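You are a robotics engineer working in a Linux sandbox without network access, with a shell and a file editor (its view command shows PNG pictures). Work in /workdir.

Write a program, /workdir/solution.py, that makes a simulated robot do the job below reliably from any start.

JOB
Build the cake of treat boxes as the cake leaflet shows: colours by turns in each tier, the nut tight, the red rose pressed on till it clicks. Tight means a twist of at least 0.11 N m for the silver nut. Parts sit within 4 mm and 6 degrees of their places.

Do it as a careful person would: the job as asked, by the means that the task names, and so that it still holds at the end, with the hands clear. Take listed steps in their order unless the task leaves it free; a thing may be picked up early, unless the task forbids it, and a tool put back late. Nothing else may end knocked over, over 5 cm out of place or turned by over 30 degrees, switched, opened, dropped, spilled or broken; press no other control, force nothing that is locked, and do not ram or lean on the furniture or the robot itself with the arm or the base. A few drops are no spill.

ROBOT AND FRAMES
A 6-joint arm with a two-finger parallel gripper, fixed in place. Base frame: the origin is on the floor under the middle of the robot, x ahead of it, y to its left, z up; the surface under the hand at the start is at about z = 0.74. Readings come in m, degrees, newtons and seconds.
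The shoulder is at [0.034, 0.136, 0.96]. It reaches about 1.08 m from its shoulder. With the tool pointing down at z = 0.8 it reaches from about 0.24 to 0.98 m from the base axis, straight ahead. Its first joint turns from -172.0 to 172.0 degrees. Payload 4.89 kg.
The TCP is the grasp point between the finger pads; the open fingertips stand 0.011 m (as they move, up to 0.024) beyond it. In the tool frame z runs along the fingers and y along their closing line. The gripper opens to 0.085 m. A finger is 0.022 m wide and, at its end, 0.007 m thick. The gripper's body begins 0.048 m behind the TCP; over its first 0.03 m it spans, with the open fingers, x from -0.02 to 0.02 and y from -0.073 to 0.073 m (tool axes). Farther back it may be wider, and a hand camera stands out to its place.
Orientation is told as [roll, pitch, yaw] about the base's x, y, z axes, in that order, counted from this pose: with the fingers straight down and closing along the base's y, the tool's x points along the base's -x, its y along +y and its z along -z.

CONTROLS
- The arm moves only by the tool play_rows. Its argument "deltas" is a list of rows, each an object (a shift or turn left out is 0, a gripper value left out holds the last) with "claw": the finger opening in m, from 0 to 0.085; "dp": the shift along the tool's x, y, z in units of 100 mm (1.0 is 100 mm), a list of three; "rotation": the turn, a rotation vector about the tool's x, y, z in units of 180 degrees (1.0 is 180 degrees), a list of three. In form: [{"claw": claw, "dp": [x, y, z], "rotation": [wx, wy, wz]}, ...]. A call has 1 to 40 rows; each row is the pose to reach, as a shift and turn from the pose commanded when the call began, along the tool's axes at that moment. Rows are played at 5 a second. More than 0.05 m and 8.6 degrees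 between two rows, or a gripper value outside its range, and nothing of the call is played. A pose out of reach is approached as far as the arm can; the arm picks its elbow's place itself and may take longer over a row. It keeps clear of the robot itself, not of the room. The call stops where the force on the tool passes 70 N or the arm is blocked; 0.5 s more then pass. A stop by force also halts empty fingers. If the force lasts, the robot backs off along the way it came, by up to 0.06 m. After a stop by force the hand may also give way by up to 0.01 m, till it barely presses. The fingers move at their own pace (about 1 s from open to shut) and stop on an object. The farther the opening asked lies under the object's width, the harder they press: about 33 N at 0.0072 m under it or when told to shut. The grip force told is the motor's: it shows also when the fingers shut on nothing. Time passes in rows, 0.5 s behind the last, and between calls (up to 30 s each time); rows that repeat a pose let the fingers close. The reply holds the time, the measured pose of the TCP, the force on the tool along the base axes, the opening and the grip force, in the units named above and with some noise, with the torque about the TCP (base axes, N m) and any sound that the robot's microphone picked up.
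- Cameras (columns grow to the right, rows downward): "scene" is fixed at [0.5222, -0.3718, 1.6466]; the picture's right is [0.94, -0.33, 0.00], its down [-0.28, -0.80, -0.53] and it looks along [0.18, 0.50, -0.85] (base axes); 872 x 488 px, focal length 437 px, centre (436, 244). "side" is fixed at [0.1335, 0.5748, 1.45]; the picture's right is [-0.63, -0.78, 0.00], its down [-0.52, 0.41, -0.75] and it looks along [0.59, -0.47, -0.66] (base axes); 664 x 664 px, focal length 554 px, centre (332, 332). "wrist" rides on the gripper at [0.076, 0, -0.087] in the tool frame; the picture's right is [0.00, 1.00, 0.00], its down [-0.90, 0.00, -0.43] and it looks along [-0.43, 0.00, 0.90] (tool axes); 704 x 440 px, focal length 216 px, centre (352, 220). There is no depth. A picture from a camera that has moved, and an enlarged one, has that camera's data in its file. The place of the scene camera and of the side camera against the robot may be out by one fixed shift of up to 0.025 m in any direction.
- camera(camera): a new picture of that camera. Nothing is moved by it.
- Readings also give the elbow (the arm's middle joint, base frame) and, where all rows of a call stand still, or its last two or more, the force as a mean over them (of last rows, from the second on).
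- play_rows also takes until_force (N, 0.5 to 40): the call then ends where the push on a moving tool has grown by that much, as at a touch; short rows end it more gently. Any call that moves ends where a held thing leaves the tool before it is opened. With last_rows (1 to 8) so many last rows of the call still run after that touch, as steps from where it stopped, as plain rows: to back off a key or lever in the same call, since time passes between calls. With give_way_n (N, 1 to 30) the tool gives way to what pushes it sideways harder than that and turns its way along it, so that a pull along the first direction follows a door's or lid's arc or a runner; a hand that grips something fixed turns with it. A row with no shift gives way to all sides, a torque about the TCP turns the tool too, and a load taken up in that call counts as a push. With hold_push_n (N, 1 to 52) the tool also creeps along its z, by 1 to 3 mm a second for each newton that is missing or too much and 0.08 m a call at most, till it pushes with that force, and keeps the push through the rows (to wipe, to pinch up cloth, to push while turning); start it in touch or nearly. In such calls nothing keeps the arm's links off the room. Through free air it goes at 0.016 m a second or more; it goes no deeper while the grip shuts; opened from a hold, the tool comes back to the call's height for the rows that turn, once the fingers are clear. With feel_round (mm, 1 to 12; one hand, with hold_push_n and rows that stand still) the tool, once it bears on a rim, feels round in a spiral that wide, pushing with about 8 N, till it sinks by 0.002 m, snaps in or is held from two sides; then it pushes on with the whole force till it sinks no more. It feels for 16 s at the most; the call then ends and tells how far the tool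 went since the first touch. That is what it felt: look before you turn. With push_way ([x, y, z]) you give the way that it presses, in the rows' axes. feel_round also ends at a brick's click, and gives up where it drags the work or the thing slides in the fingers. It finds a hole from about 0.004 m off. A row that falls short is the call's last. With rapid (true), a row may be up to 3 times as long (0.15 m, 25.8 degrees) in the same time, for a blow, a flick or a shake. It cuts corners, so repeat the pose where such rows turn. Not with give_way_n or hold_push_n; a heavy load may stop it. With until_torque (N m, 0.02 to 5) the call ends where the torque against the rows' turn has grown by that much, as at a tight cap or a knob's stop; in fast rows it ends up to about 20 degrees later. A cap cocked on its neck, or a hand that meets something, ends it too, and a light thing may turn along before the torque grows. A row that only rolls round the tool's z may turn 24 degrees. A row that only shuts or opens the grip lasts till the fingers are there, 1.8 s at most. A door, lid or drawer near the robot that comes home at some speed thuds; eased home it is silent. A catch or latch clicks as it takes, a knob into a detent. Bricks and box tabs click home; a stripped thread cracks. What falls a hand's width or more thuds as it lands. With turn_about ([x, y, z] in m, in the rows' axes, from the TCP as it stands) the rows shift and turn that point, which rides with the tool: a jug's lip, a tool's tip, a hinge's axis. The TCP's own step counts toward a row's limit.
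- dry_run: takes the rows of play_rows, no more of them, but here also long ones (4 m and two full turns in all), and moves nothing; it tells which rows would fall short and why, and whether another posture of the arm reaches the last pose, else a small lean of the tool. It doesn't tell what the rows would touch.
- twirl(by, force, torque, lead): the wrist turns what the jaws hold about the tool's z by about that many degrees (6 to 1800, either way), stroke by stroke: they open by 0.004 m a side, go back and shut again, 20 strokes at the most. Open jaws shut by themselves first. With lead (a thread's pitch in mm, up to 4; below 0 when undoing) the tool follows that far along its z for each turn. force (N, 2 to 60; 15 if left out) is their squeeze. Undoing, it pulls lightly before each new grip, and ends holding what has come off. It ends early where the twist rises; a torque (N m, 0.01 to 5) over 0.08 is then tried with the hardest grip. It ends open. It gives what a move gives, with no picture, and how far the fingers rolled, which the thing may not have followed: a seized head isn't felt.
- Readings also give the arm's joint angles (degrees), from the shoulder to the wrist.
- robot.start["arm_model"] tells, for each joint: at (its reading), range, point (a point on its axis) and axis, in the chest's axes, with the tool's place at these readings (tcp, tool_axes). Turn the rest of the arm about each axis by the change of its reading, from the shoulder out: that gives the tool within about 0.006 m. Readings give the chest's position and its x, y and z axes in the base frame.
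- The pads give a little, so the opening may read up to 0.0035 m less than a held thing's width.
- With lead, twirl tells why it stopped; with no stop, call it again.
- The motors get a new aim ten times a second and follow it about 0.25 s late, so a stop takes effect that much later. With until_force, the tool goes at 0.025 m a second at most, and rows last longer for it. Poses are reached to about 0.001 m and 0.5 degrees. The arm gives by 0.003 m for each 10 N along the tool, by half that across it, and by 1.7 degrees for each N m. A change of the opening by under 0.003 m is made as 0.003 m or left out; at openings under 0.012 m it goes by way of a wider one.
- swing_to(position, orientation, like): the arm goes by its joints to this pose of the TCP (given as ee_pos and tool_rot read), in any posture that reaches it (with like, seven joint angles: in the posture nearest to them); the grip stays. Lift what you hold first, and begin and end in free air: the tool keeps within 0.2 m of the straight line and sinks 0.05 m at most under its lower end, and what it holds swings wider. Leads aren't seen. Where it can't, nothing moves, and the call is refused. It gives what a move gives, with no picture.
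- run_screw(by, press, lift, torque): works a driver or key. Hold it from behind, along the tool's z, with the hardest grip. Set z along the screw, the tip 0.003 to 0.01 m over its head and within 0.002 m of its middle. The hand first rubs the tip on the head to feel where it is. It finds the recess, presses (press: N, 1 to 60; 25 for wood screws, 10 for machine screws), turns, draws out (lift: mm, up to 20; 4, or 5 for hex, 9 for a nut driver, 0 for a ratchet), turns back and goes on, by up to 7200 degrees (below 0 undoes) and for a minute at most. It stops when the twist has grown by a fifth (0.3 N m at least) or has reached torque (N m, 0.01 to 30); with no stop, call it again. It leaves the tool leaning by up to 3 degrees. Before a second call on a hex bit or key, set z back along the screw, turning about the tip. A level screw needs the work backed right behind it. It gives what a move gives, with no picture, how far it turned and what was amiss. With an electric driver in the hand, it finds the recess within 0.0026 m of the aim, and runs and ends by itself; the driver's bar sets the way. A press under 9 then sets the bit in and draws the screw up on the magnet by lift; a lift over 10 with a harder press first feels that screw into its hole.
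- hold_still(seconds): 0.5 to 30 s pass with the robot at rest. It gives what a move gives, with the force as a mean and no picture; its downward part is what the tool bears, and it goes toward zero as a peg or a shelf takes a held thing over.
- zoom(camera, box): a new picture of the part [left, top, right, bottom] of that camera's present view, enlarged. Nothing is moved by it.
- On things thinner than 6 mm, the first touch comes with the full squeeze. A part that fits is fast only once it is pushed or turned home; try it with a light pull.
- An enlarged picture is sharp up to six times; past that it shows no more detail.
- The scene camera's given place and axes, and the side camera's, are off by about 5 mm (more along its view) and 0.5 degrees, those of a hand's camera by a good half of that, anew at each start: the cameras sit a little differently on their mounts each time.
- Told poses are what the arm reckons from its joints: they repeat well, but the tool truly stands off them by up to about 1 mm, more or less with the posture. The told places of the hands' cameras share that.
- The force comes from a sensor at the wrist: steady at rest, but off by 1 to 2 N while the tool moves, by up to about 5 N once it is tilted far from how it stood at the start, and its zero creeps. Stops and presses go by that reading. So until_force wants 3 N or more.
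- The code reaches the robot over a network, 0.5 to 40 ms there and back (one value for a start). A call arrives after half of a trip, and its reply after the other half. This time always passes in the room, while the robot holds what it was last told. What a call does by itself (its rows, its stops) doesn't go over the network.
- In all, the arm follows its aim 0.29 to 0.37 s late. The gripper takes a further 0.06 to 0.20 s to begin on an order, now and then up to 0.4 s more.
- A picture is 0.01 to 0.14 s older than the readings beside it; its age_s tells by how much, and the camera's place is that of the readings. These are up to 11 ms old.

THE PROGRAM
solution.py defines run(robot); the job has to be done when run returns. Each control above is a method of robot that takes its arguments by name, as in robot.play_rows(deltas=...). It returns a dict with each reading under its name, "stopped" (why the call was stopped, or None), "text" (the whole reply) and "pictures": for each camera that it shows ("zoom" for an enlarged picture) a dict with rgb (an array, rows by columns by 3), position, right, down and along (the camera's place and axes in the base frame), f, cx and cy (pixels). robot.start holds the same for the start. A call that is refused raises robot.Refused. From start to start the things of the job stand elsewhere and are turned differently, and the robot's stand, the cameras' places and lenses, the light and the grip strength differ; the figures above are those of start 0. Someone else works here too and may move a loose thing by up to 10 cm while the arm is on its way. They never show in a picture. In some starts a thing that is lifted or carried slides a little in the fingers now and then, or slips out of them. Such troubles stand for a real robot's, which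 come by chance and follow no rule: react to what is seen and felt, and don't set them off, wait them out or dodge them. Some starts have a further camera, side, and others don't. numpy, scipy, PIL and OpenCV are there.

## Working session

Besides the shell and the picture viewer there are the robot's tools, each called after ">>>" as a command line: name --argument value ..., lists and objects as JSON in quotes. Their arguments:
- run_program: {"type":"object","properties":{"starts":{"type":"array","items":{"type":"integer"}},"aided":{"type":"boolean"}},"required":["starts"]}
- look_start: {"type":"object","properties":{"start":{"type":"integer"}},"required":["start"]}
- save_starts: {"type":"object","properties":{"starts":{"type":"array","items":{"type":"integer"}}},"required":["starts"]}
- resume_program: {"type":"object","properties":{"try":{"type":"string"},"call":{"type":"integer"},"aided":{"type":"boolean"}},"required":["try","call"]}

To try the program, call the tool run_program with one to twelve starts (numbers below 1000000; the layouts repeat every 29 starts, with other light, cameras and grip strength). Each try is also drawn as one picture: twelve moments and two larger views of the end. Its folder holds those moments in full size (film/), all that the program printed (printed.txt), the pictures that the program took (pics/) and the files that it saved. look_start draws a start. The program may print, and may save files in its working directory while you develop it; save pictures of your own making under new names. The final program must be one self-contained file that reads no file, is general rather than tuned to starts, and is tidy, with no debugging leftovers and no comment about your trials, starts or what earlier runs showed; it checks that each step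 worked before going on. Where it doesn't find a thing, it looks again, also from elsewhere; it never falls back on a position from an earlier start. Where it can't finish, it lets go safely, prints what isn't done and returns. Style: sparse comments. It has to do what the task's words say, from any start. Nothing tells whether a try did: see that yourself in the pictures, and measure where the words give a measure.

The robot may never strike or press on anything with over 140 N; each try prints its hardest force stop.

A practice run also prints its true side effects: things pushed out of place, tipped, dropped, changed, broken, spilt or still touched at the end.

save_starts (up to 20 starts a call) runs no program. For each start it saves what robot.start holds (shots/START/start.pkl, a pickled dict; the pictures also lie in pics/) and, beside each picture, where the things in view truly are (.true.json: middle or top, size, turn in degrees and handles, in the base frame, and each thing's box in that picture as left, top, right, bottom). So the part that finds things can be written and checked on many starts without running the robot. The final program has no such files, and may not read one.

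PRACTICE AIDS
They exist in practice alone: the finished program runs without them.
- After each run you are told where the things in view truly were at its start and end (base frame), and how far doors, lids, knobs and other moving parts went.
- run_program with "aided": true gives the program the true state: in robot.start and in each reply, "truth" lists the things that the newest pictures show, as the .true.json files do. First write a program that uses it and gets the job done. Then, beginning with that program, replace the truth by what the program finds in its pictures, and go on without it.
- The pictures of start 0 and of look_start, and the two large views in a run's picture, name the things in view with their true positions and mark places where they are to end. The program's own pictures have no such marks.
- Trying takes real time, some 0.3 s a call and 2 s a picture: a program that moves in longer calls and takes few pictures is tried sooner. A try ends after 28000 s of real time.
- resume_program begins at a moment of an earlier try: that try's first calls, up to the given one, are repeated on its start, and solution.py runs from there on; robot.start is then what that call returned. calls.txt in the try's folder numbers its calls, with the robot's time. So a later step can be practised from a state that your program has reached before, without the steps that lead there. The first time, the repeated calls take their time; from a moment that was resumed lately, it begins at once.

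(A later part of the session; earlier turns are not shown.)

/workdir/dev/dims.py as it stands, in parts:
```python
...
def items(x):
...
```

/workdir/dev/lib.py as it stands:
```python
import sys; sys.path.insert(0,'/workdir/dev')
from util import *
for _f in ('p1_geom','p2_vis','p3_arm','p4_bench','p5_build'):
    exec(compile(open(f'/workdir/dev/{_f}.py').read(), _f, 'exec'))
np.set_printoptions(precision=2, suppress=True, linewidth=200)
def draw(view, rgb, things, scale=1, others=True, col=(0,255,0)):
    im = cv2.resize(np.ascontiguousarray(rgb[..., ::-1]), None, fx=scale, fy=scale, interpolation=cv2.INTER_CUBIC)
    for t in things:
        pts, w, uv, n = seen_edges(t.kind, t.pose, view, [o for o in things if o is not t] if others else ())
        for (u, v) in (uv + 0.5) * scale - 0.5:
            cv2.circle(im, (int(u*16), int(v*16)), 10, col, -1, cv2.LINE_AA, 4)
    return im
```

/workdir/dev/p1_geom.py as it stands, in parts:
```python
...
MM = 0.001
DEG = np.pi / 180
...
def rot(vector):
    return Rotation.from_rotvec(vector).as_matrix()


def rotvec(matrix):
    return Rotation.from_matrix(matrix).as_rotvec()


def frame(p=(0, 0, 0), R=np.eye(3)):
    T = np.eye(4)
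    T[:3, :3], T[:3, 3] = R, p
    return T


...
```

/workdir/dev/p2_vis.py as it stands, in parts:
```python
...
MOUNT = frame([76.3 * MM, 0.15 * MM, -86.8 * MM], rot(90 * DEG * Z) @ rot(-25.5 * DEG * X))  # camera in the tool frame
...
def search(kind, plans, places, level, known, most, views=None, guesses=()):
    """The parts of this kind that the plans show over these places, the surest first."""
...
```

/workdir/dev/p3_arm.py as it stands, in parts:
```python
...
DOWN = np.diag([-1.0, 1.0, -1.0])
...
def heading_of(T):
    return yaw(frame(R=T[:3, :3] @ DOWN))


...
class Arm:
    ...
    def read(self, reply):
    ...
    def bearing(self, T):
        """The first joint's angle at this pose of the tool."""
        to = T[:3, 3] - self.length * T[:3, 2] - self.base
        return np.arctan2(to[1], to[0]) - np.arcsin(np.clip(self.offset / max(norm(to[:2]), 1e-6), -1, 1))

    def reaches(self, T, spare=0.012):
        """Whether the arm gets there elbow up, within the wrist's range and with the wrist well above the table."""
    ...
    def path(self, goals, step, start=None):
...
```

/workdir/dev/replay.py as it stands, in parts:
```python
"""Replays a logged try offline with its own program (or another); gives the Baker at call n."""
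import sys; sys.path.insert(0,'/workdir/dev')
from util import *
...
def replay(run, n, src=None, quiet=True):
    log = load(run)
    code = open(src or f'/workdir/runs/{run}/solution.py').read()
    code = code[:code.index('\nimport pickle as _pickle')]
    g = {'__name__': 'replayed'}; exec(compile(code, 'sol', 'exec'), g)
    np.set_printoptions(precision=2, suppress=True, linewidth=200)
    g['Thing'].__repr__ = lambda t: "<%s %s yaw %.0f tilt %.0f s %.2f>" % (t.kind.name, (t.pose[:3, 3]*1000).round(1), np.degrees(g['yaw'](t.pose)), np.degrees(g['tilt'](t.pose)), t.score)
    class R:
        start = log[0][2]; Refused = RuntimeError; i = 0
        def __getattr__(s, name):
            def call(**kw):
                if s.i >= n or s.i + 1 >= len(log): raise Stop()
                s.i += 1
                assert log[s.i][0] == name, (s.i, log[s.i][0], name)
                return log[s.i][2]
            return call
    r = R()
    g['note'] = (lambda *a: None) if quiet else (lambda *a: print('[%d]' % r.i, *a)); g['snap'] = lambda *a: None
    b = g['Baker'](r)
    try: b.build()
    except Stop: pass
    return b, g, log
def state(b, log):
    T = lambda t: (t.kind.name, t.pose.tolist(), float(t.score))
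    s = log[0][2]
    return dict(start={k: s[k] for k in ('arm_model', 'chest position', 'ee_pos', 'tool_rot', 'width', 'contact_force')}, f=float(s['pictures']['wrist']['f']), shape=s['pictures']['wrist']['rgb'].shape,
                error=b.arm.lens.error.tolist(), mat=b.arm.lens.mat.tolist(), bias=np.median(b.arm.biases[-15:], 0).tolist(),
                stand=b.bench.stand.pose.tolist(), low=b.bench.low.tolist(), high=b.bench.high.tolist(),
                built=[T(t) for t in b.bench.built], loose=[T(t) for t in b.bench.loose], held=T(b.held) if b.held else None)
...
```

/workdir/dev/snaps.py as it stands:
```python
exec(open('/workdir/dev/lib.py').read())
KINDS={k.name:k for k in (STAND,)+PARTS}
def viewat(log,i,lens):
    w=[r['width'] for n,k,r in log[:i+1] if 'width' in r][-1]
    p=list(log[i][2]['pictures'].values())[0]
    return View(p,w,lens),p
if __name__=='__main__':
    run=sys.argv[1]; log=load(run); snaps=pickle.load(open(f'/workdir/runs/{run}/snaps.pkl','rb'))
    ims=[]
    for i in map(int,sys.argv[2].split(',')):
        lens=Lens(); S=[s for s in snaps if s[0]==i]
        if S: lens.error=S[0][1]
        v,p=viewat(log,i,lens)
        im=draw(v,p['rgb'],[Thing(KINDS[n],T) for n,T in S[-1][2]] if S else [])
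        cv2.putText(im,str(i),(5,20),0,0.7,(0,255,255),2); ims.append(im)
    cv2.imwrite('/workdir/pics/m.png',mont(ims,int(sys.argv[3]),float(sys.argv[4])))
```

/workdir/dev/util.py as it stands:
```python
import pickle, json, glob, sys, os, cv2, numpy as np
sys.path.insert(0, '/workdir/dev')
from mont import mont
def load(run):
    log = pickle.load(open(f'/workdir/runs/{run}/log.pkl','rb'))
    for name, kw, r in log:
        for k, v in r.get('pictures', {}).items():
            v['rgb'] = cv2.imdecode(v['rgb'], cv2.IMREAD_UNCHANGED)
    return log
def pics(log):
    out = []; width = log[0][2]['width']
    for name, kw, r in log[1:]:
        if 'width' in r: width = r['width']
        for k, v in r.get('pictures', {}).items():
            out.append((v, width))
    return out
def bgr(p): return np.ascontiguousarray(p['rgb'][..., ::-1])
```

```bash
cd /workdir; ls runs | tail -4; for d in runs/013*; do echo == $d; grep -v -E "spot|gripped True|inspect|down [01]\.|check.*misfit [01]\." $d/out.txt | cut -c1-330; done
```

```text
012_start0
013_start1
013_start2
013_start3
== runs/013_start1
[18 25s] seen [746.58 -19.24 750.81]
[22 35s] survey [746.52 -19.08 748.69] [ 0.54 -0.42] [0.89 0.38] [0.85 1.02] missing [] odd [<silver nut [524.2 -41.4 747.6] yaw -1 tilt 26 s 0.43>] doubtful [<small green box [634.6 -91.7 768.4] yaw -64 tilt 91 s 0.31>, <small green box [551.3 -86.6 767.8] yaw -131 tilt 90 s 0.28>, <small green box [704.2 301.3 767.8] yaw -108 
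[33 68s] stand [ 0.54 -0.26] 0.93
[37 81s] rests at 25.392956923265043 [-1.3 -0.3  0.6]
[56 119s] down 5.4 [-0.7 -2.  -0.8]
[192 353s] stand [0.07 0.08] 0.95
[196 364s] rests at 67.57303608979248 [-1.3  0.6  4.2]
[234 432s] check 90 <small cream box [747.   22.2 822. ] yaw 89 tilt 5 s 0.84> misfit 3.5
Trying again: the small cream box does not sit in its place.
[254 467s] check 270 <small green box [746.9 -58.3 820.6] yaw -95 tilt 0 s 0.00> misfit 3.0
[254 467s] stock missing [] odd [<silver nut [671.2 -34.8 748.7] yaw 1 tilt 0 s 0.36>] doubtful [<small green box [550.1 -83.6 767.8] yaw -130 tilt 90 s 0.29>, <small green box [639.5  27.1 767.7] yaw 101 tilt 90 s 0.27>, <small green box [635.4 -98.5 767.4] yaw -67 tilt 93 s 0.27>, <small green box [631.3 -32.8 767.7] yaw -110 
Trying again: there is no clear way for the arm.
Trying again: there is no clear way for the arm.
Trying again: there is no clear way for the arm.
Trying again: there is no clear way for the arm.
Trying again: there is no clear way for the arm.
Trying again: there is no clear way for the arm.
The hand could not be withdrawn: there is no clear way for the arm.
Not done: the small boxes, the nut, tightening the nut, the rose.
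[334 601s] end, cpu 46
== runs/013_start2
[18 24s] seen [646.18  30.93 750.9 ]
[22 34s] survey [646.07  30.96 748.64] [ 0.44 -0.37] [0.79 0.43] [0.75 1.02] missing [] odd [<silver nut [431.1 -22.5 746.1] yaw -2 tilt 23 s 0.45>] doubtful [<small cream box [761.8 452.5 770.4] yaw 148 tilt 97 s 0.34>, <small green box [446.3 -18.1 767.7] yaw 119 tilt 90 s 0.31>, <small green box [527.1 333.1 767.7] yaw -40 ti
[33 67s] stand [ 0.51 -0.28] 0.89
[37 81s] rests at 25.146212082508224 [-0.6  1.   0.6]
[194 359s] stand [0.18 0.  ] 0.79
[198 370s] rests at 67.89756525647672 [-0.4  0.8  0. ]
[220 411s] check 30 <small green box [682.7  50.  824.7] yaw 28 tilt 10 s 0.81> misfit 8.2
Trying again: the small green box does not sit in its place.
[239 445s] check 270 <small green box [646.1  -8.3 820.6] yaw -93 tilt 0 s 0.00> misfit 2.2
[239 445s] stock missing [] odd [<silver nut [426.4 -19.  746.7] yaw -3 tilt 25 s 0.46>] doubtful [<small green box [539.3  78.7 767.7] yaw 99 tilt 90 s 0.27>, <small green box [533.1   5.9 767.8] yaw -104 tilt 90 s 0.25>, <small green box [445.6  -9.6 767.7] yaw 105 tilt 90 s 0.24>, <small green box [530.  -25.6 767.8] yaw -63 
[331 614s] gripped False 0.0235 [-0.9  1.5 -0.5] lean 18
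[333 616s] set aside <silver nut [467.1 -76.  748.6] yaw 0 tilt 0 s 1.00>
[350 640s] stand [0.06 0.07] 0.82
[354 648s] rests at 124.42533658197374 [-0.6  1.2  0.1]
[363 733s] twirl None [646.36  30.85 896.05]
[365 797s] twirl None [646.86  30.65 894.55]
[367 835s] STOPPED twirl the twist at the wrist rose to the torque asked for [0.6465, 0.0301, 0.8948] 0.0352
[367 835s] twirl the twist at the wrist rose to the torque asked for [646.26  30.75 894.15]
[370 839s] STOPPED play_rows stopped in row 3: the torque grew by the amount asked; the commanded pose is now the measured one [0.6464, 0.0301, 0.8949] 0.0231
[370 839s] tight stopped in row 3: the torque grew by the amount asked; the commanded pose is now the measured one 0.0231 [-0.02 -0.    0.46]
[376 852s] nut <silver nut [646.2  31.  867. ] yaw 2 tilt 0 s 0.76> [0.83 1.02]
[387 870s] stand [-0.53  0.02] 0.62
[391 877s] rests at 135.58093317935905 [0.1 0.5 0.1]
[392 880s] SOUND snap
[392 880s] pressed 20 snap [ 0.3 -0.1 -1.4] [-1.   1.3  0. ]
The cake is built.
[395 886s] end, cpu 49
== runs/013_start3
[18 25s] seen [646.61  79.51 752.24]
[22 35s] survey [646.51  79.47 749.91] [ 0.44 -0.32] [0.79 0.47] [0.76 1.02] missing [] odd [] doubtful [<small plate [ 701.9 -115.6  749.9] yaw 5 tilt 0 s 0.26>, <small green box [456.4 116.8 750. ] yaw -66 tilt 0 s 0.21>, <column [608.5 143.  758.9] yaw 11 tilt 90 s 0.74>, <column [624.3  -4.1 758.8] yaw 0 tilt 90 s 0.31>, <co
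[33 66s] stand [ 0.87 -0.11] 0.86
[37 80s] rests at 24.49558057873946 [0.7 1.  1.5]
[189 357s] stand [0.05 0.17] 0.82
[193 368s] rests at 67.17457590610398 [-1.1  0.6  4.6]
[216 413s] check 30 <small green box [682.5  98.4 825.6] yaw 28 tilt 10 s 0.85> misfit 8.3
Trying again: the small green box does not sit in its place.
[235 447s] check 90 <small cream box [646.  116.4 816.2] yaw 88 tilt 14 s 0.05> misfit 12.0
[235 447s] check 150 <small green box [611.7  99.  821.9] yaw 154 tilt 0 s 0.04> misfit 2.2
[235 447s] stock missing [] odd [<red rose [450.1 114.4 749.9] yaw 5 tilt 3 s 0.63>] doubtful [<small green box [533.2  54.6 769. ] yaw -104 tilt 90 s 0.28>, <small green box [485.   89.8 769. ] yaw 31 tilt 90 s 0.25>, <red rose [604.3  -9.3 764. ] yaw 63 tilt 90 s 0.29>, <silver nut [732.   65.7 746.7] yaw -2 tilt 10 s 0.48>, <
[268 510s] check 150 <small green box [611.6 101.5 821.8] yaw 149 tilt 0 s 0.91> misfit 2.4
Trying again: the small green box does not sit in its place.
[287 542s] check 30 <small green box [681.5  99.6 820.6] yaw 30 tilt 1 s 0.80> misfit 2.1
[287 542s] check 90 <small cream box [646.3 119.1 820.2] yaw 90 tilt 2 s 0.64> misfit 2.2
[287 542s] check 150 <small green box [612.6  99.8 820.6] yaw 149 tilt 2 s 0.82> misfit 2.4
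[287 542s] check 210 <small cream box [611.1  61.8 822.1] yaw -151 tilt 0 s 0.04> misfit 2.6
[287 542s] stock missing [] odd [] doubtful [<small green box [590.7 -25.2 769. ] yaw -171 tilt 90 s 0.29>, <small green box [475.1  95.9 771.4] yaw 36 tilt 94 s 0.25>, <red rose [621.1 142.4 749.9] yaw 3 tilt 0 s 0.23>, <silver nut [641.1   6.2 750. ] yaw 3 tilt 0 s 0.34>]
[350 651s] stand [-0.14  0.32] 0.89
[354 660s] rests at 122.69031261148011 [0.  3.3 4.3]
[363 744s] twirl None [647.26  80.02 900.25]
[365 809s] twirl None [646.36  80.32 898.55]
[367 846s] STOPPED twirl the twist at the wrist rose to the torque asked for [0.6457, 0.0807, 0.899] 0.0354
[367 846s] twirl the twist at the wrist rose to the torque asked for [646.16  80.32 898.45]
[370 850s] STOPPED play_rows stopped in row 2: the torque grew by the amount asked; the commanded pose is now the measured one [0.6462, 0.0803, 0.8993] 0.0231
[370 850s] tight stopped in row 2: the torque grew by the amount asked; the commanded pose is now the measured one 0.0231 [-0.22 -0.2   0.1 ]
[376 864s] nut <silver nut [646.5  79.6 868. ] yaw 2 tilt 0 s 0.83> [0.85 1.02]
[387 880s] stand [-0.23  0.23] 0.75
[391 886s] rests at 136.9030828725716 [-1.1  0.1  1.5]
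[392 890s] SOUND snap
[392 890s] pressed 20 snap [-0.7  0.  -1.5] [-1.7  0.9  0.5]
The cake is built.
[395 896s] end, cpu 53
```

```bash
cd /workdir; sed -n '1,200p' runs/013_start1/out.txt | grep -v "spot" | cut -c1-150 | awk 'NR>2' | head -130
```

```text
[28 63s] gripped True 0.0179 [-1.1 -0.3  1.2] lean 25
[30 64s] inspect [-0.04  0.58 -0.08] [-0.01 -0.01  0.26] 0.97
[32 68s] inspect [ 0.18  0.08 -0.12] [ 0.14  0.02 -0.04] 0.94
[33 68s] stand [ 0.54 -0.26] 0.93
[37 81s] rests at 25.392956923265043 [-1.3 -0.3  0.6]
[43 95s] check 0 <column [746.2 -19.2 774.7] yaw -0 tilt 0 s 0.67> misfit 0.4
[49 107s] gripped True 0.0171 [-0.5  0.4 -0.1] lean 0
[51 108s] inspect [-0.04 -0.77 -0.16] [-0.25 -0.15 -0.98] 0.84
[53 113s] inspect [-0.17  0.05 -0.26] [ 0.14  0.09 -0.01] 0.82
[56 119s] down 5.4 [-0.7 -2.  -0.8]
[58 121s] inspect [-0.09 -0.01 -0.03] [-0.02  0.08  0.01] 0.84
[61 127s] down 1.7 [ 0.  -0.7 -0.1]
[64 129s] check 45 <large pink box [795.9  29.6 774.5] yaw 45 tilt 0 s 0.91> misfit 0.9
[70 141s] gripped True 0.0171 [ 0.3 -0.2  0.2] lean 0
[72 143s] inspect [ 0.13 -0.63 -0.21] [-0.03 -0.08  0.08] 0.89
[74 149s] inspect [-0.07  0.02 -0.05] [ 0.11  0.03 -0.02] 0.91
[77 155s] down 0.9 [ 1.2 -0.8 -0.6]
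[80 157s] check 90 <large blue box [746.7  50.1 774.6] yaw 90 tilt 0 s 0.83> misfit 0.5
[86 169s] gripped True 0.0171 [-0.3  1.1  0.4] lean 0
[88 170s] inspect [ 0.19 -0.57 -0.21] [-0.05 -0.08 -0.36] 0.87
[90 173s] inspect [-0.12 -0.08 -0.18] [-0.02  0.02  0.02] 0.89
[93 179s] down 0.8 [0.7 0.9 0. ]
[96 182s] check 135 <large pink box [697.3  29.7 774.6] yaw 136 tilt 0 s 0.82> misfit 0.7
[102 191s] gripped True 0.0171 [ 0.1 -0.1  0.3] lean 0
[104 193s] inspect [-0.23 -0.63 -0.32] [-0.02 -0.06 -0.6 ] 0.81
[106 199s] inspect [-0.1   0.07 -0.21] [ 0.26 -0.01 -0.06] 0.81
[109 205s] down 0.4 [-0.1  1.1  0.7]
[112 208s] check 180 <large blue box [677.2 -18.7 774.5] yaw 180 tilt 0 s 0.89> misfit 0.6
[118 218s] gripped True 0.0167 [ 0.1  0.5 -0.2] lean 0
[120 219s] inspect [ 0.3  -0.35 -0.19] [-0.03 -0.1   0.09] 0.91
[122 224s] inspect [ 0.01 -0.1  -0.05] [-0.02  0.01 -0.05] 0.9
[125 230s] down 0.8 [-0.1  0.1 -0.1]
[128 232s] check 225 <large pink box [698.3 -68.2 774.6] yaw -135 tilt 0 s 0.96> misfit 1.1
[134 244s] gripped True 0.0167 [-0.6  0.8  0.1] lean 0
[136 245s] inspect [ 0.31 -0.02 -0.15] [0.27 0.08 0.18] 0.95
[138 251s] inspect [1.82 1.43 0.22] [ 1.79 -2.15 -2.76] 0.92
[141 257s] down 0.5 [-0.1  0.   0.3]
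[144 260s] check 270 <large blue box [746.1 -88.5 774.8] yaw -90 tilt 0 s 0.89> misfit 0.7
[150 274s] gripped True 0.0167 [0.1 0.4 2.6] lean 0
[152 275s] inspect [ 0.21  0.4  -0.42] [-0.09  0.22  0.16] 0.9
[154 282s] inspect [-0.   -0.06 -0.16] [ 0.    0.08 -0.1 ] 0.82
[157 288s] down 0.3 [-0.8  0.6  0.4]
[160 290s] check 315 <large pink box [795.1 -67.9 774.5] yaw -45 tilt 0 s 0.96> misfit 0.5
[166 305s] gripped True 0.0167 [-0.4  0.4  0.9] lean 0
[168 307s] inspect [ 0.4  -0.49 -0.5 ] [ 0.16 -0.05 -0.27] 0.9
[171 316s] inspect [-0.09 -0.04 -0.26] [-0.18 -0.05  0.29] 0.94
[174 322s] down 1.0 [-0.5 -0.2  0.6]
[177 324s] check 360 <large blue box [815.8 -18.3 774.7] yaw 1 tilt 0 s 0.85> misfit 1.1
[181 335s] check 45 <large pink box [795.   29.8 774.8] yaw 45 tilt 0 s 0.89> misfit 0.4
[181 335s] check 90 <large blue box [746.1  49.6 774.8] yaw 90 tilt 0 s 0.79> misfit 0.7
[181 335s] check 135 <large pink box [697.3  29.  774.7] yaw 135 tilt 0 s 0.90> misfit 0.9
[181 335s] check 180 <large blue box [677.5 -19.6 774.7] yaw 180 tilt 0 s 0.98> misfit 0.6
[181 335s] check 225 <large pink box [698.6 -68.  774.8] yaw -135 tilt 0 s 0.93> misfit 1.1
[181 335s] check 270 <large blue box [746.3 -88.  774.6] yaw -90 tilt 0 s 0.74> misfit 0.4
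[181 335s] check 315 <large pink box [794.6 -67.7 774.6] yaw -45 tilt 0 s 0.92> misfit 0.9
[181 335s] check 360 <large blue box [815.1 -18.2 774.6] yaw 0 tilt 0 s 0.94> misfit 1.2
[187 348s] gripped True 0.0175 [-0.5 -0.1  0.7] lean 0
[189 349s] inspect [0.52 0.36 0.31] [ 0.01  0.23 -0.18] 0.84
[191 353s] inspect [-0.06  0.03  0.05] [ 0.02  0.08 -0.23] 0.85
[192 353s] stand [0.07 0.08] 0.95
[196 364s] rests at 67.57303608979248 [-1.3  0.6  4.2]
[202 378s] check 0 <small plate [746.5 -19.1 817.4] yaw -0 tilt 0 s 0.60> misfit 0.3
[208 389s] gripped True 0.0144 [-0.1  0.3 -0.1] lean 0
[210 390s] inspect [ 0.23 -0.61 -0.77] [ 0.   -0.11 -0.33] 0.88
[212 396s] inspect [-0.17  0.04 -0.29] [ 0.06 -0.01  0.11] 0.8
[215 402s] down 0.5 [-1.   0.7  0.3]
[218 404s] check 30 <small green box [781.9   1.6 820.5] yaw 31 tilt 0 s 0.96> misfit 1.3
[224 417s] gripped True 0.0144 [ 0.1 -0.1 -0.1] lean 0
[226 418s] inspect [0.27 0.81 0.06] [0.35 0.   0.25] 0.82
[228 424s] inspect [ 0.03 -0.01  0.03] [-0.1  -0.05  0.08] 0.93
[231 430s] down 0.9 [-0.3  0.1  0.5]
[234 432s] check 90 <small cream box [747.   22.2 822. ] yaw 89 tilt 5 s 0.84> misfit 3.5
Trying again: the small cream box does not sit in its place.
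[254 467s] check 30 <small green box [781.2   2.  820.6] yaw 30 tilt 0 s 0.79> misfit 1.2
[254 467s] check 90 <small cream box [747.1  21.4 820.6] yaw 90 tilt 0 s 0.75> misfit 0.8
[254 467s] check 150 <small green box [712.    1.6 820.6] yaw 151 tilt 0 s 0.02> misfit 1.1
[254 467s] check 210 <small cream box [712.1 -39.1 820.6] yaw -152 tilt 0 s 0.03> misfit 1.0
[254 467s] check 270 <small green box [746.9 -58.3 820.6] yaw -95 tilt 0 s 0.00> misfit 3.0
[254 467s] check 330 <small cream box [780.6 -39.5 820.8] yaw -32 tilt 0 s 0.03> misfit 1.4
[254 467s] stock missing [] odd [<silver nut [671.2 -34.8 748.7] yaw 1 tilt 0 s 0.36>] doubtful [<small green box [550.1 -83.6 767.8] yaw -130 tilt 90
[260 485s] gripped True 0.0144 [-0.6  0.5 -0.6] lean 0
[262 486s] inspect [-0.74  0.76  0.74] [0.14 1.01 0.08] 0.87
[265 494s] inspect [0.5  0.07 0.08] [ 0.06 -1.17  0.08] 0.91
[268 499s] down 0.8 [-0.7 -0.1  0.4]
[271 502s] check 150 <small green box [712.3   1.8 820.6] yaw 150 tilt 0 s 0.92> misfit 1.0
[277 514s] gripped True 0.0144 [-0.5  0.9 -0.1] lean 0
[279 516s] inspect [ 0.39 -0.81 -0.3 ] [-0.28 -0.25 -0.5 ] 0.84
[281 519s] inspect [ 0.34  0.19 -0.08] [ 0.32 -0.54 -0.17] 0.88
[284 524s] down 0.8 [-0.8  0.8 -0.9]
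[287 526s] check 210 <small cream box [711.7 -39.5 820.6] yaw -149 tilt 0 s 0.91> misfit 1.0
[293 537s] gripped True 0.0144 [-0.2  0.9  2.7] lean 0
[295 539s] inspect [-0.06 -0.4  -0.33] [ 0.2  -0.04 -0.32] 0.89
[297 544s] inspect [-0.03 -0.08 -0.13] [ 0.05 -0.06 -0.08] 0.92
[300 549s] down 0.2 [-0.7  0.3 -0.3]
[303 552s] check 270 <small green box [746.6 -59.5 820.6] yaw -89 tilt 0 s 0.96> misfit 0.7
[309 562s] gripped True 0.0144 [0.4 0.7 2.3] lean 0
[311 564s] inspect [-0.08 -0.44 -0.34] [ 0.28 -0.07 -0.31] 0.87
[313 572s] inspect [ 0.12 -0.12  0.23] [-0.3  -0.55 -6.76] 0.9
[316 578s] down 0.5 [-0.5  0.4 -0.6]
[319 580s] check 330 <small cream box [781.7 -39.  820.6] yaw -30 tilt 0 s 0.90> misfit 0.6
Trying again: there is no clear way for the arm.
Trying again: there is no clear way for the arm.
Trying again: there is no clear way for the arm.
Trying again: there is no clear way for the arm.
Trying again: there is no clear way for the arm.
Trying again: there is no clear way for the arm.
The hand could not be withdrawn: there is no clear way for the arm.
Not done: the small boxes, the nut, tightening the nut, the rose.
[334 601s] end, cpu 46
```

```bash
cd /workdir; cat > dev/t_mount.py <<'E'
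exec(open('/workdir/dev/lib.py').read())
import pickle
for run in sys.argv[1:]:
    log=pickle.load(open(f'/workdir/runs/{run}/log.pkl','rb'))
    rows=[];told=None
    for n,k,r in log:
        if 'ee_pos' in r: told=frame(r["ee_pos"], Rotation.from_euler("xyz", r["tool_rot"], degrees=True).as_matrix() @ DOWN)
        for p in r.get('pictures',{}).values():
            C=frame(p['position'],rot(rotvec(np.array([p['right'],p['down'],p['along']]).T)))
            T=C@inv(MOUNT); D=inv(told)@T
            rows.append(np.r_[D[:3,3]/MM,rotvec(D[:3,:3])/DEG,(T-told)[:3,3]/MM])
    rows=np.array(rows); print(run,len(rows),'tool frame',rows[:,:6].mean(0),rows[:,:6].std(0),'base',rows[:,6:].mean(0),rows[:,6:].std(0))
E
python3 dev/t_mount.py 008_start0 013_start1 013_start2 013_start3
cat > dev/t_replay.py <<'E'
import sys; sys.path.insert(0,'/workdir/dev')
from replay import *
b,g,log=replay('013_start1',320)
globals().update({k:v for k,v in g.items() if k!='__name__'})
arm=b.arm; print(arm.pose, arm.bearing(arm.pose)/DEG, heading_of(arm.pose)/DEG, arm.reaches(arm.pose,0.004), arm.lens.error)
for i in (14,15,16,17,18,19,20,21,22): print(i, log[i][0], {k:log[i][2].get(k) for k in ('ee_pos','contact_force','width','stopped')})
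E
python3 dev/t_replay.py
```

```text
008_start0 109 tool frame [-0.19  0.25  0.52 -0.03 -0.01 -0.07] [0.46 0.45 0.16 0.05 0.05 0.03] base [ 0.43  0.54 -0.51] [0.15 0.16 0.16]
013_start1 105 tool frame [0.06 0.04 0.45 0.01 0.01 0.03] [0.33 0.31 0.16 0.03 0.03 0.03] base [-0.01  0.36 -0.46] [0.21 0.2  0.14]
013_start2 126 tool frame [ 0.21  0.27  0.65 -0.02  0.06 -0.05] [0.47 0.44 0.17 0.06 0.06 0.03] base [-0.2   0.65 -0.66] [0.16 0.17 0.16]
013_start3 128 tool frame [-0.25 -0.3   0.57  0.05  0.03 -0.01] [0.37 0.44 0.18 0.06 0.06 0.03] base [ 0.52 -0.41 -0.56] [0.16 0.17 0.18]
Trying again: the small cream box does not sit in its place.
Trying again: there is no clear way for the arm.
[[ 0.92 -0.39 -0.01  0.78]
 [-0.39 -0.92  0.   -0.04]
 [-0.01  0.   -1.    0.9 ]
 [ 0.    0.    0.    1.  ]] -13.783736526676577 157.2709148663963 False [[ 1.   -0.   -0.   -0.01]
 [ 0.    1.    0.    0.  ]
 [ 0.   -0.    1.    0.01]
 [ 0.    0.    0.    1.  ]]
14 zoom {'ee_pos': None, 'contact_force': None, 'width': None, 'stopped': None}
15 play_rows {'ee_pos': [0.738, 0.0012, 0.972], 'contact_force': [-0.3, 0.8, -1.4], 'width': 0.0851, 'stopped': None}
16 zoom {'ee_pos': None, 'contact_force': None, 'width': None, 'stopped': None}
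17 play_rows {'ee_pos': [0.7385, -0.0657, 0.9714], 'contact_force': [0.8, -0.7, 1.4], 'width': 0.0851, 'stopped': None}
18 zoom {'ee_pos': None, 'contact_force': None, 'width': None, 'stopped': None}
19 play_rows {'ee_pos': [0.6862, -0.0204, 0.9516], 'contact_force': [-0.4, 0.2, 0.1], 'width': 0.0201, 'stopped': None}
20 play_rows {'ee_pos': [0.6866, -0.0191, 0.8062], 'contact_force': [0.3, 0.0, 0.8], 'width': 0.0201, 'stopped': None}
21 play_rows {'ee_pos': [0.6869, -0.0192, 0.7993], 'contact_force': [-0.2, 0.6, 0.3], 'width': 0.0201, 'stopped': "stopped in row 15: the force on the tool changed by as much as was asked; the commanded pose now lies on the row's line, as far along as the tool got"}
22 play_rows {'ee_pos': [0.6864, -0.0188, 0.9515], 'contact_force': [0.0, 0.7, 0.1], 'width': 0.0201, 'stopped': None}
```

```bash
cd /workdir; python3 dev/snaps.py 013_start1 43,202,234,181 2 0.9; grep -h -E "check 0 " runs/013*/out.txt
```

```text
[43 95s] check 0 <column [746.2 -19.2 774.7] yaw -0 tilt 0 s 0.67> misfit 0.4
[202 378s] check 0 <small plate [746.5 -19.1 817.4] yaw -0 tilt 0 s 0.60> misfit 0.3
[43 94s] check 0 <column [646.3  31.4 774.6] yaw -5 tilt 0 s 0.69> misfit 0.5
[204 383s] check 0 <small plate [646.3  30.8 817.4] yaw -0 tilt 0 s 0.64> misfit 0.5
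[360 662s] check 0 <silver nut [646.4  30.8 873. ] yaw 0 tilt 0 s 0.76> misfit 0.7
[43 94s] check 0 <column [646.   79.7 775.7] yaw -4 tilt 0 s 0.74> misfit 0.6
[199 382s] check 0 <small plate [647.   79.  818.4] yaw -1 tilt 0 s 0.65> misfit 0.9
[360 674s] check 0 <silver nut [646.3  80.  874.3] yaw -0 tilt 0 s 0.83> misfit 0.8
```

View /workdir/pics/m.png

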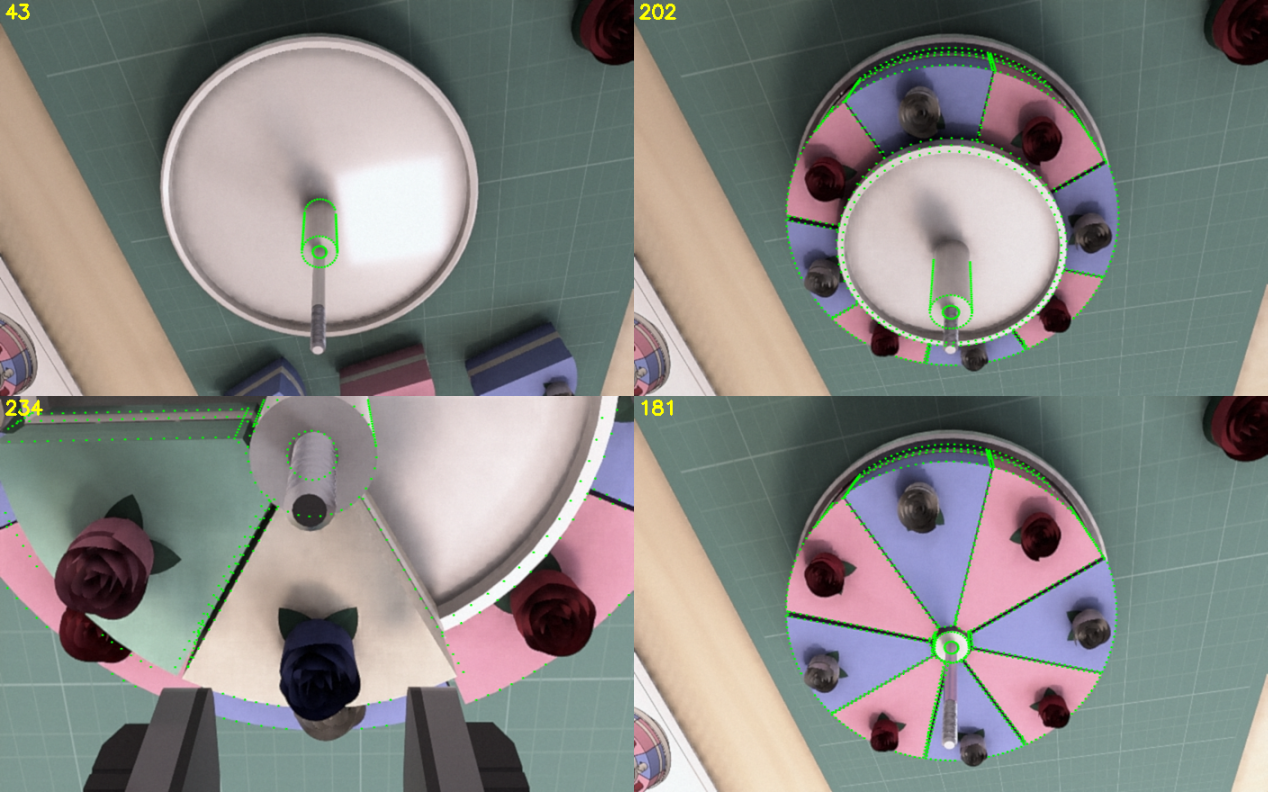

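```bash
cd /workdir; grep -h "nut" runs/013_start2/out.txt | cut -c1-200 | sed -n 3,12p; grep -c "spot \[\]" runs/013*/out.txt; grep -h spot runs/013*/out.txt | awk '{s=$0; sub(/.* tilt [0-9]+ s /,"",s); print}' | python3 -c "
import sys,re
for l in sys.stdin:
    m=re.search(r' s (-?[\d.]+)>',l)
    if not m or float(m.group(1))<0.7: print(l.strip()[:160])"; python3 dev/snaps.py 013_start2 326,328,329,330 2 0.8
```

```text
[327 607s] spot [<silver nut [426.3 -20.7 745.3] yaw 1 tilt 16 s 0.46>, <silver nut [423.  -46.  748.6] yaw -1 tilt 0 s 0.25>]
[329 609s] spot [<silver nut [430.9 -20.7 743. ] yaw 2 tilt 41 s 0.86>]
[333 616s] set aside <silver nut [467.1 -76.  748.6] yaw 0 tilt 0 s 1.00>
[341 628s] spot [<silver nut [467.2 -76.2 748.7] yaw 0 tilt 0 s 0.99>]
[343 630s] spot [<silver nut [467.2 -76.2 748.5] yaw 0 tilt 0 s 0.98>]
[360 662s] check 0 <silver nut [646.4  30.8 873. ] yaw 0 tilt 0 s 0.76> misfit 0.7
[376 852s] nut <silver nut [646.2  31.  867. ] yaw 2 tilt 0 s 0.76> [0.83 1.02]
runs/013_start1/out.txt:0
runs/013_start2/out.txt:0
runs/013_start3/out.txt:0
[145 276s] spot [<large pink box [559.4 383.5 748.5] yaw -5 tilt 0 s 0.01>]
[327 607s] spot [<silver nut [426.3 -20.7 745.3] yaw 1 tilt 16 s 0.46>, <silver nut [423.  -46.  748.6] yaw -1 tilt 0 s 0.25>]Traceback (most recent call last):
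  File "/workdir/dev/snaps.py", line 13, in <module>
    v,p=viewat(log,i,lens)
        ~~~~~~^^^^^^^^^^^^
  File "/workdir/dev/snaps.py", line 5, in viewat
    p=list(log[i][2]['pictures'].values())[0]
      ~~~~~~~~~~~~~~~~~~~~~~~~~~~~~~~~~~~~^^^
IndexError: list index out of range
```

```bash
cd /workdir; python3 dev/snaps.py 013_start2 327,329,333,341 2 0.8; sed -n '/^\[329/,/^\[341/p' runs/013_start2/out.txt | cut -c1-200
```

```text
[329 609s] spot [<silver nut [430.9 -20.7 743. ] yaw 2 tilt 41 s 0.86>]
[331 614s] gripped False 0.0235 [-0.9  1.5 -0.5] lean 18
[333 616s] inspect [ 0.44 -0.18  0.24] [-0.49  0.33 -0.44] 0.94
[333 616s] set aside <silver nut [467.1 -76.  748.6] yaw 0 tilt 0 s 1.00>
[335 620s] inspect [-0.07 -0.02  0.17] [-0.09  0.15  0.04] 0.93
[341 628s] spot [<silver nut [467.2 -76.2 748.7] yaw 0 tilt 0 s 0.99>]
```

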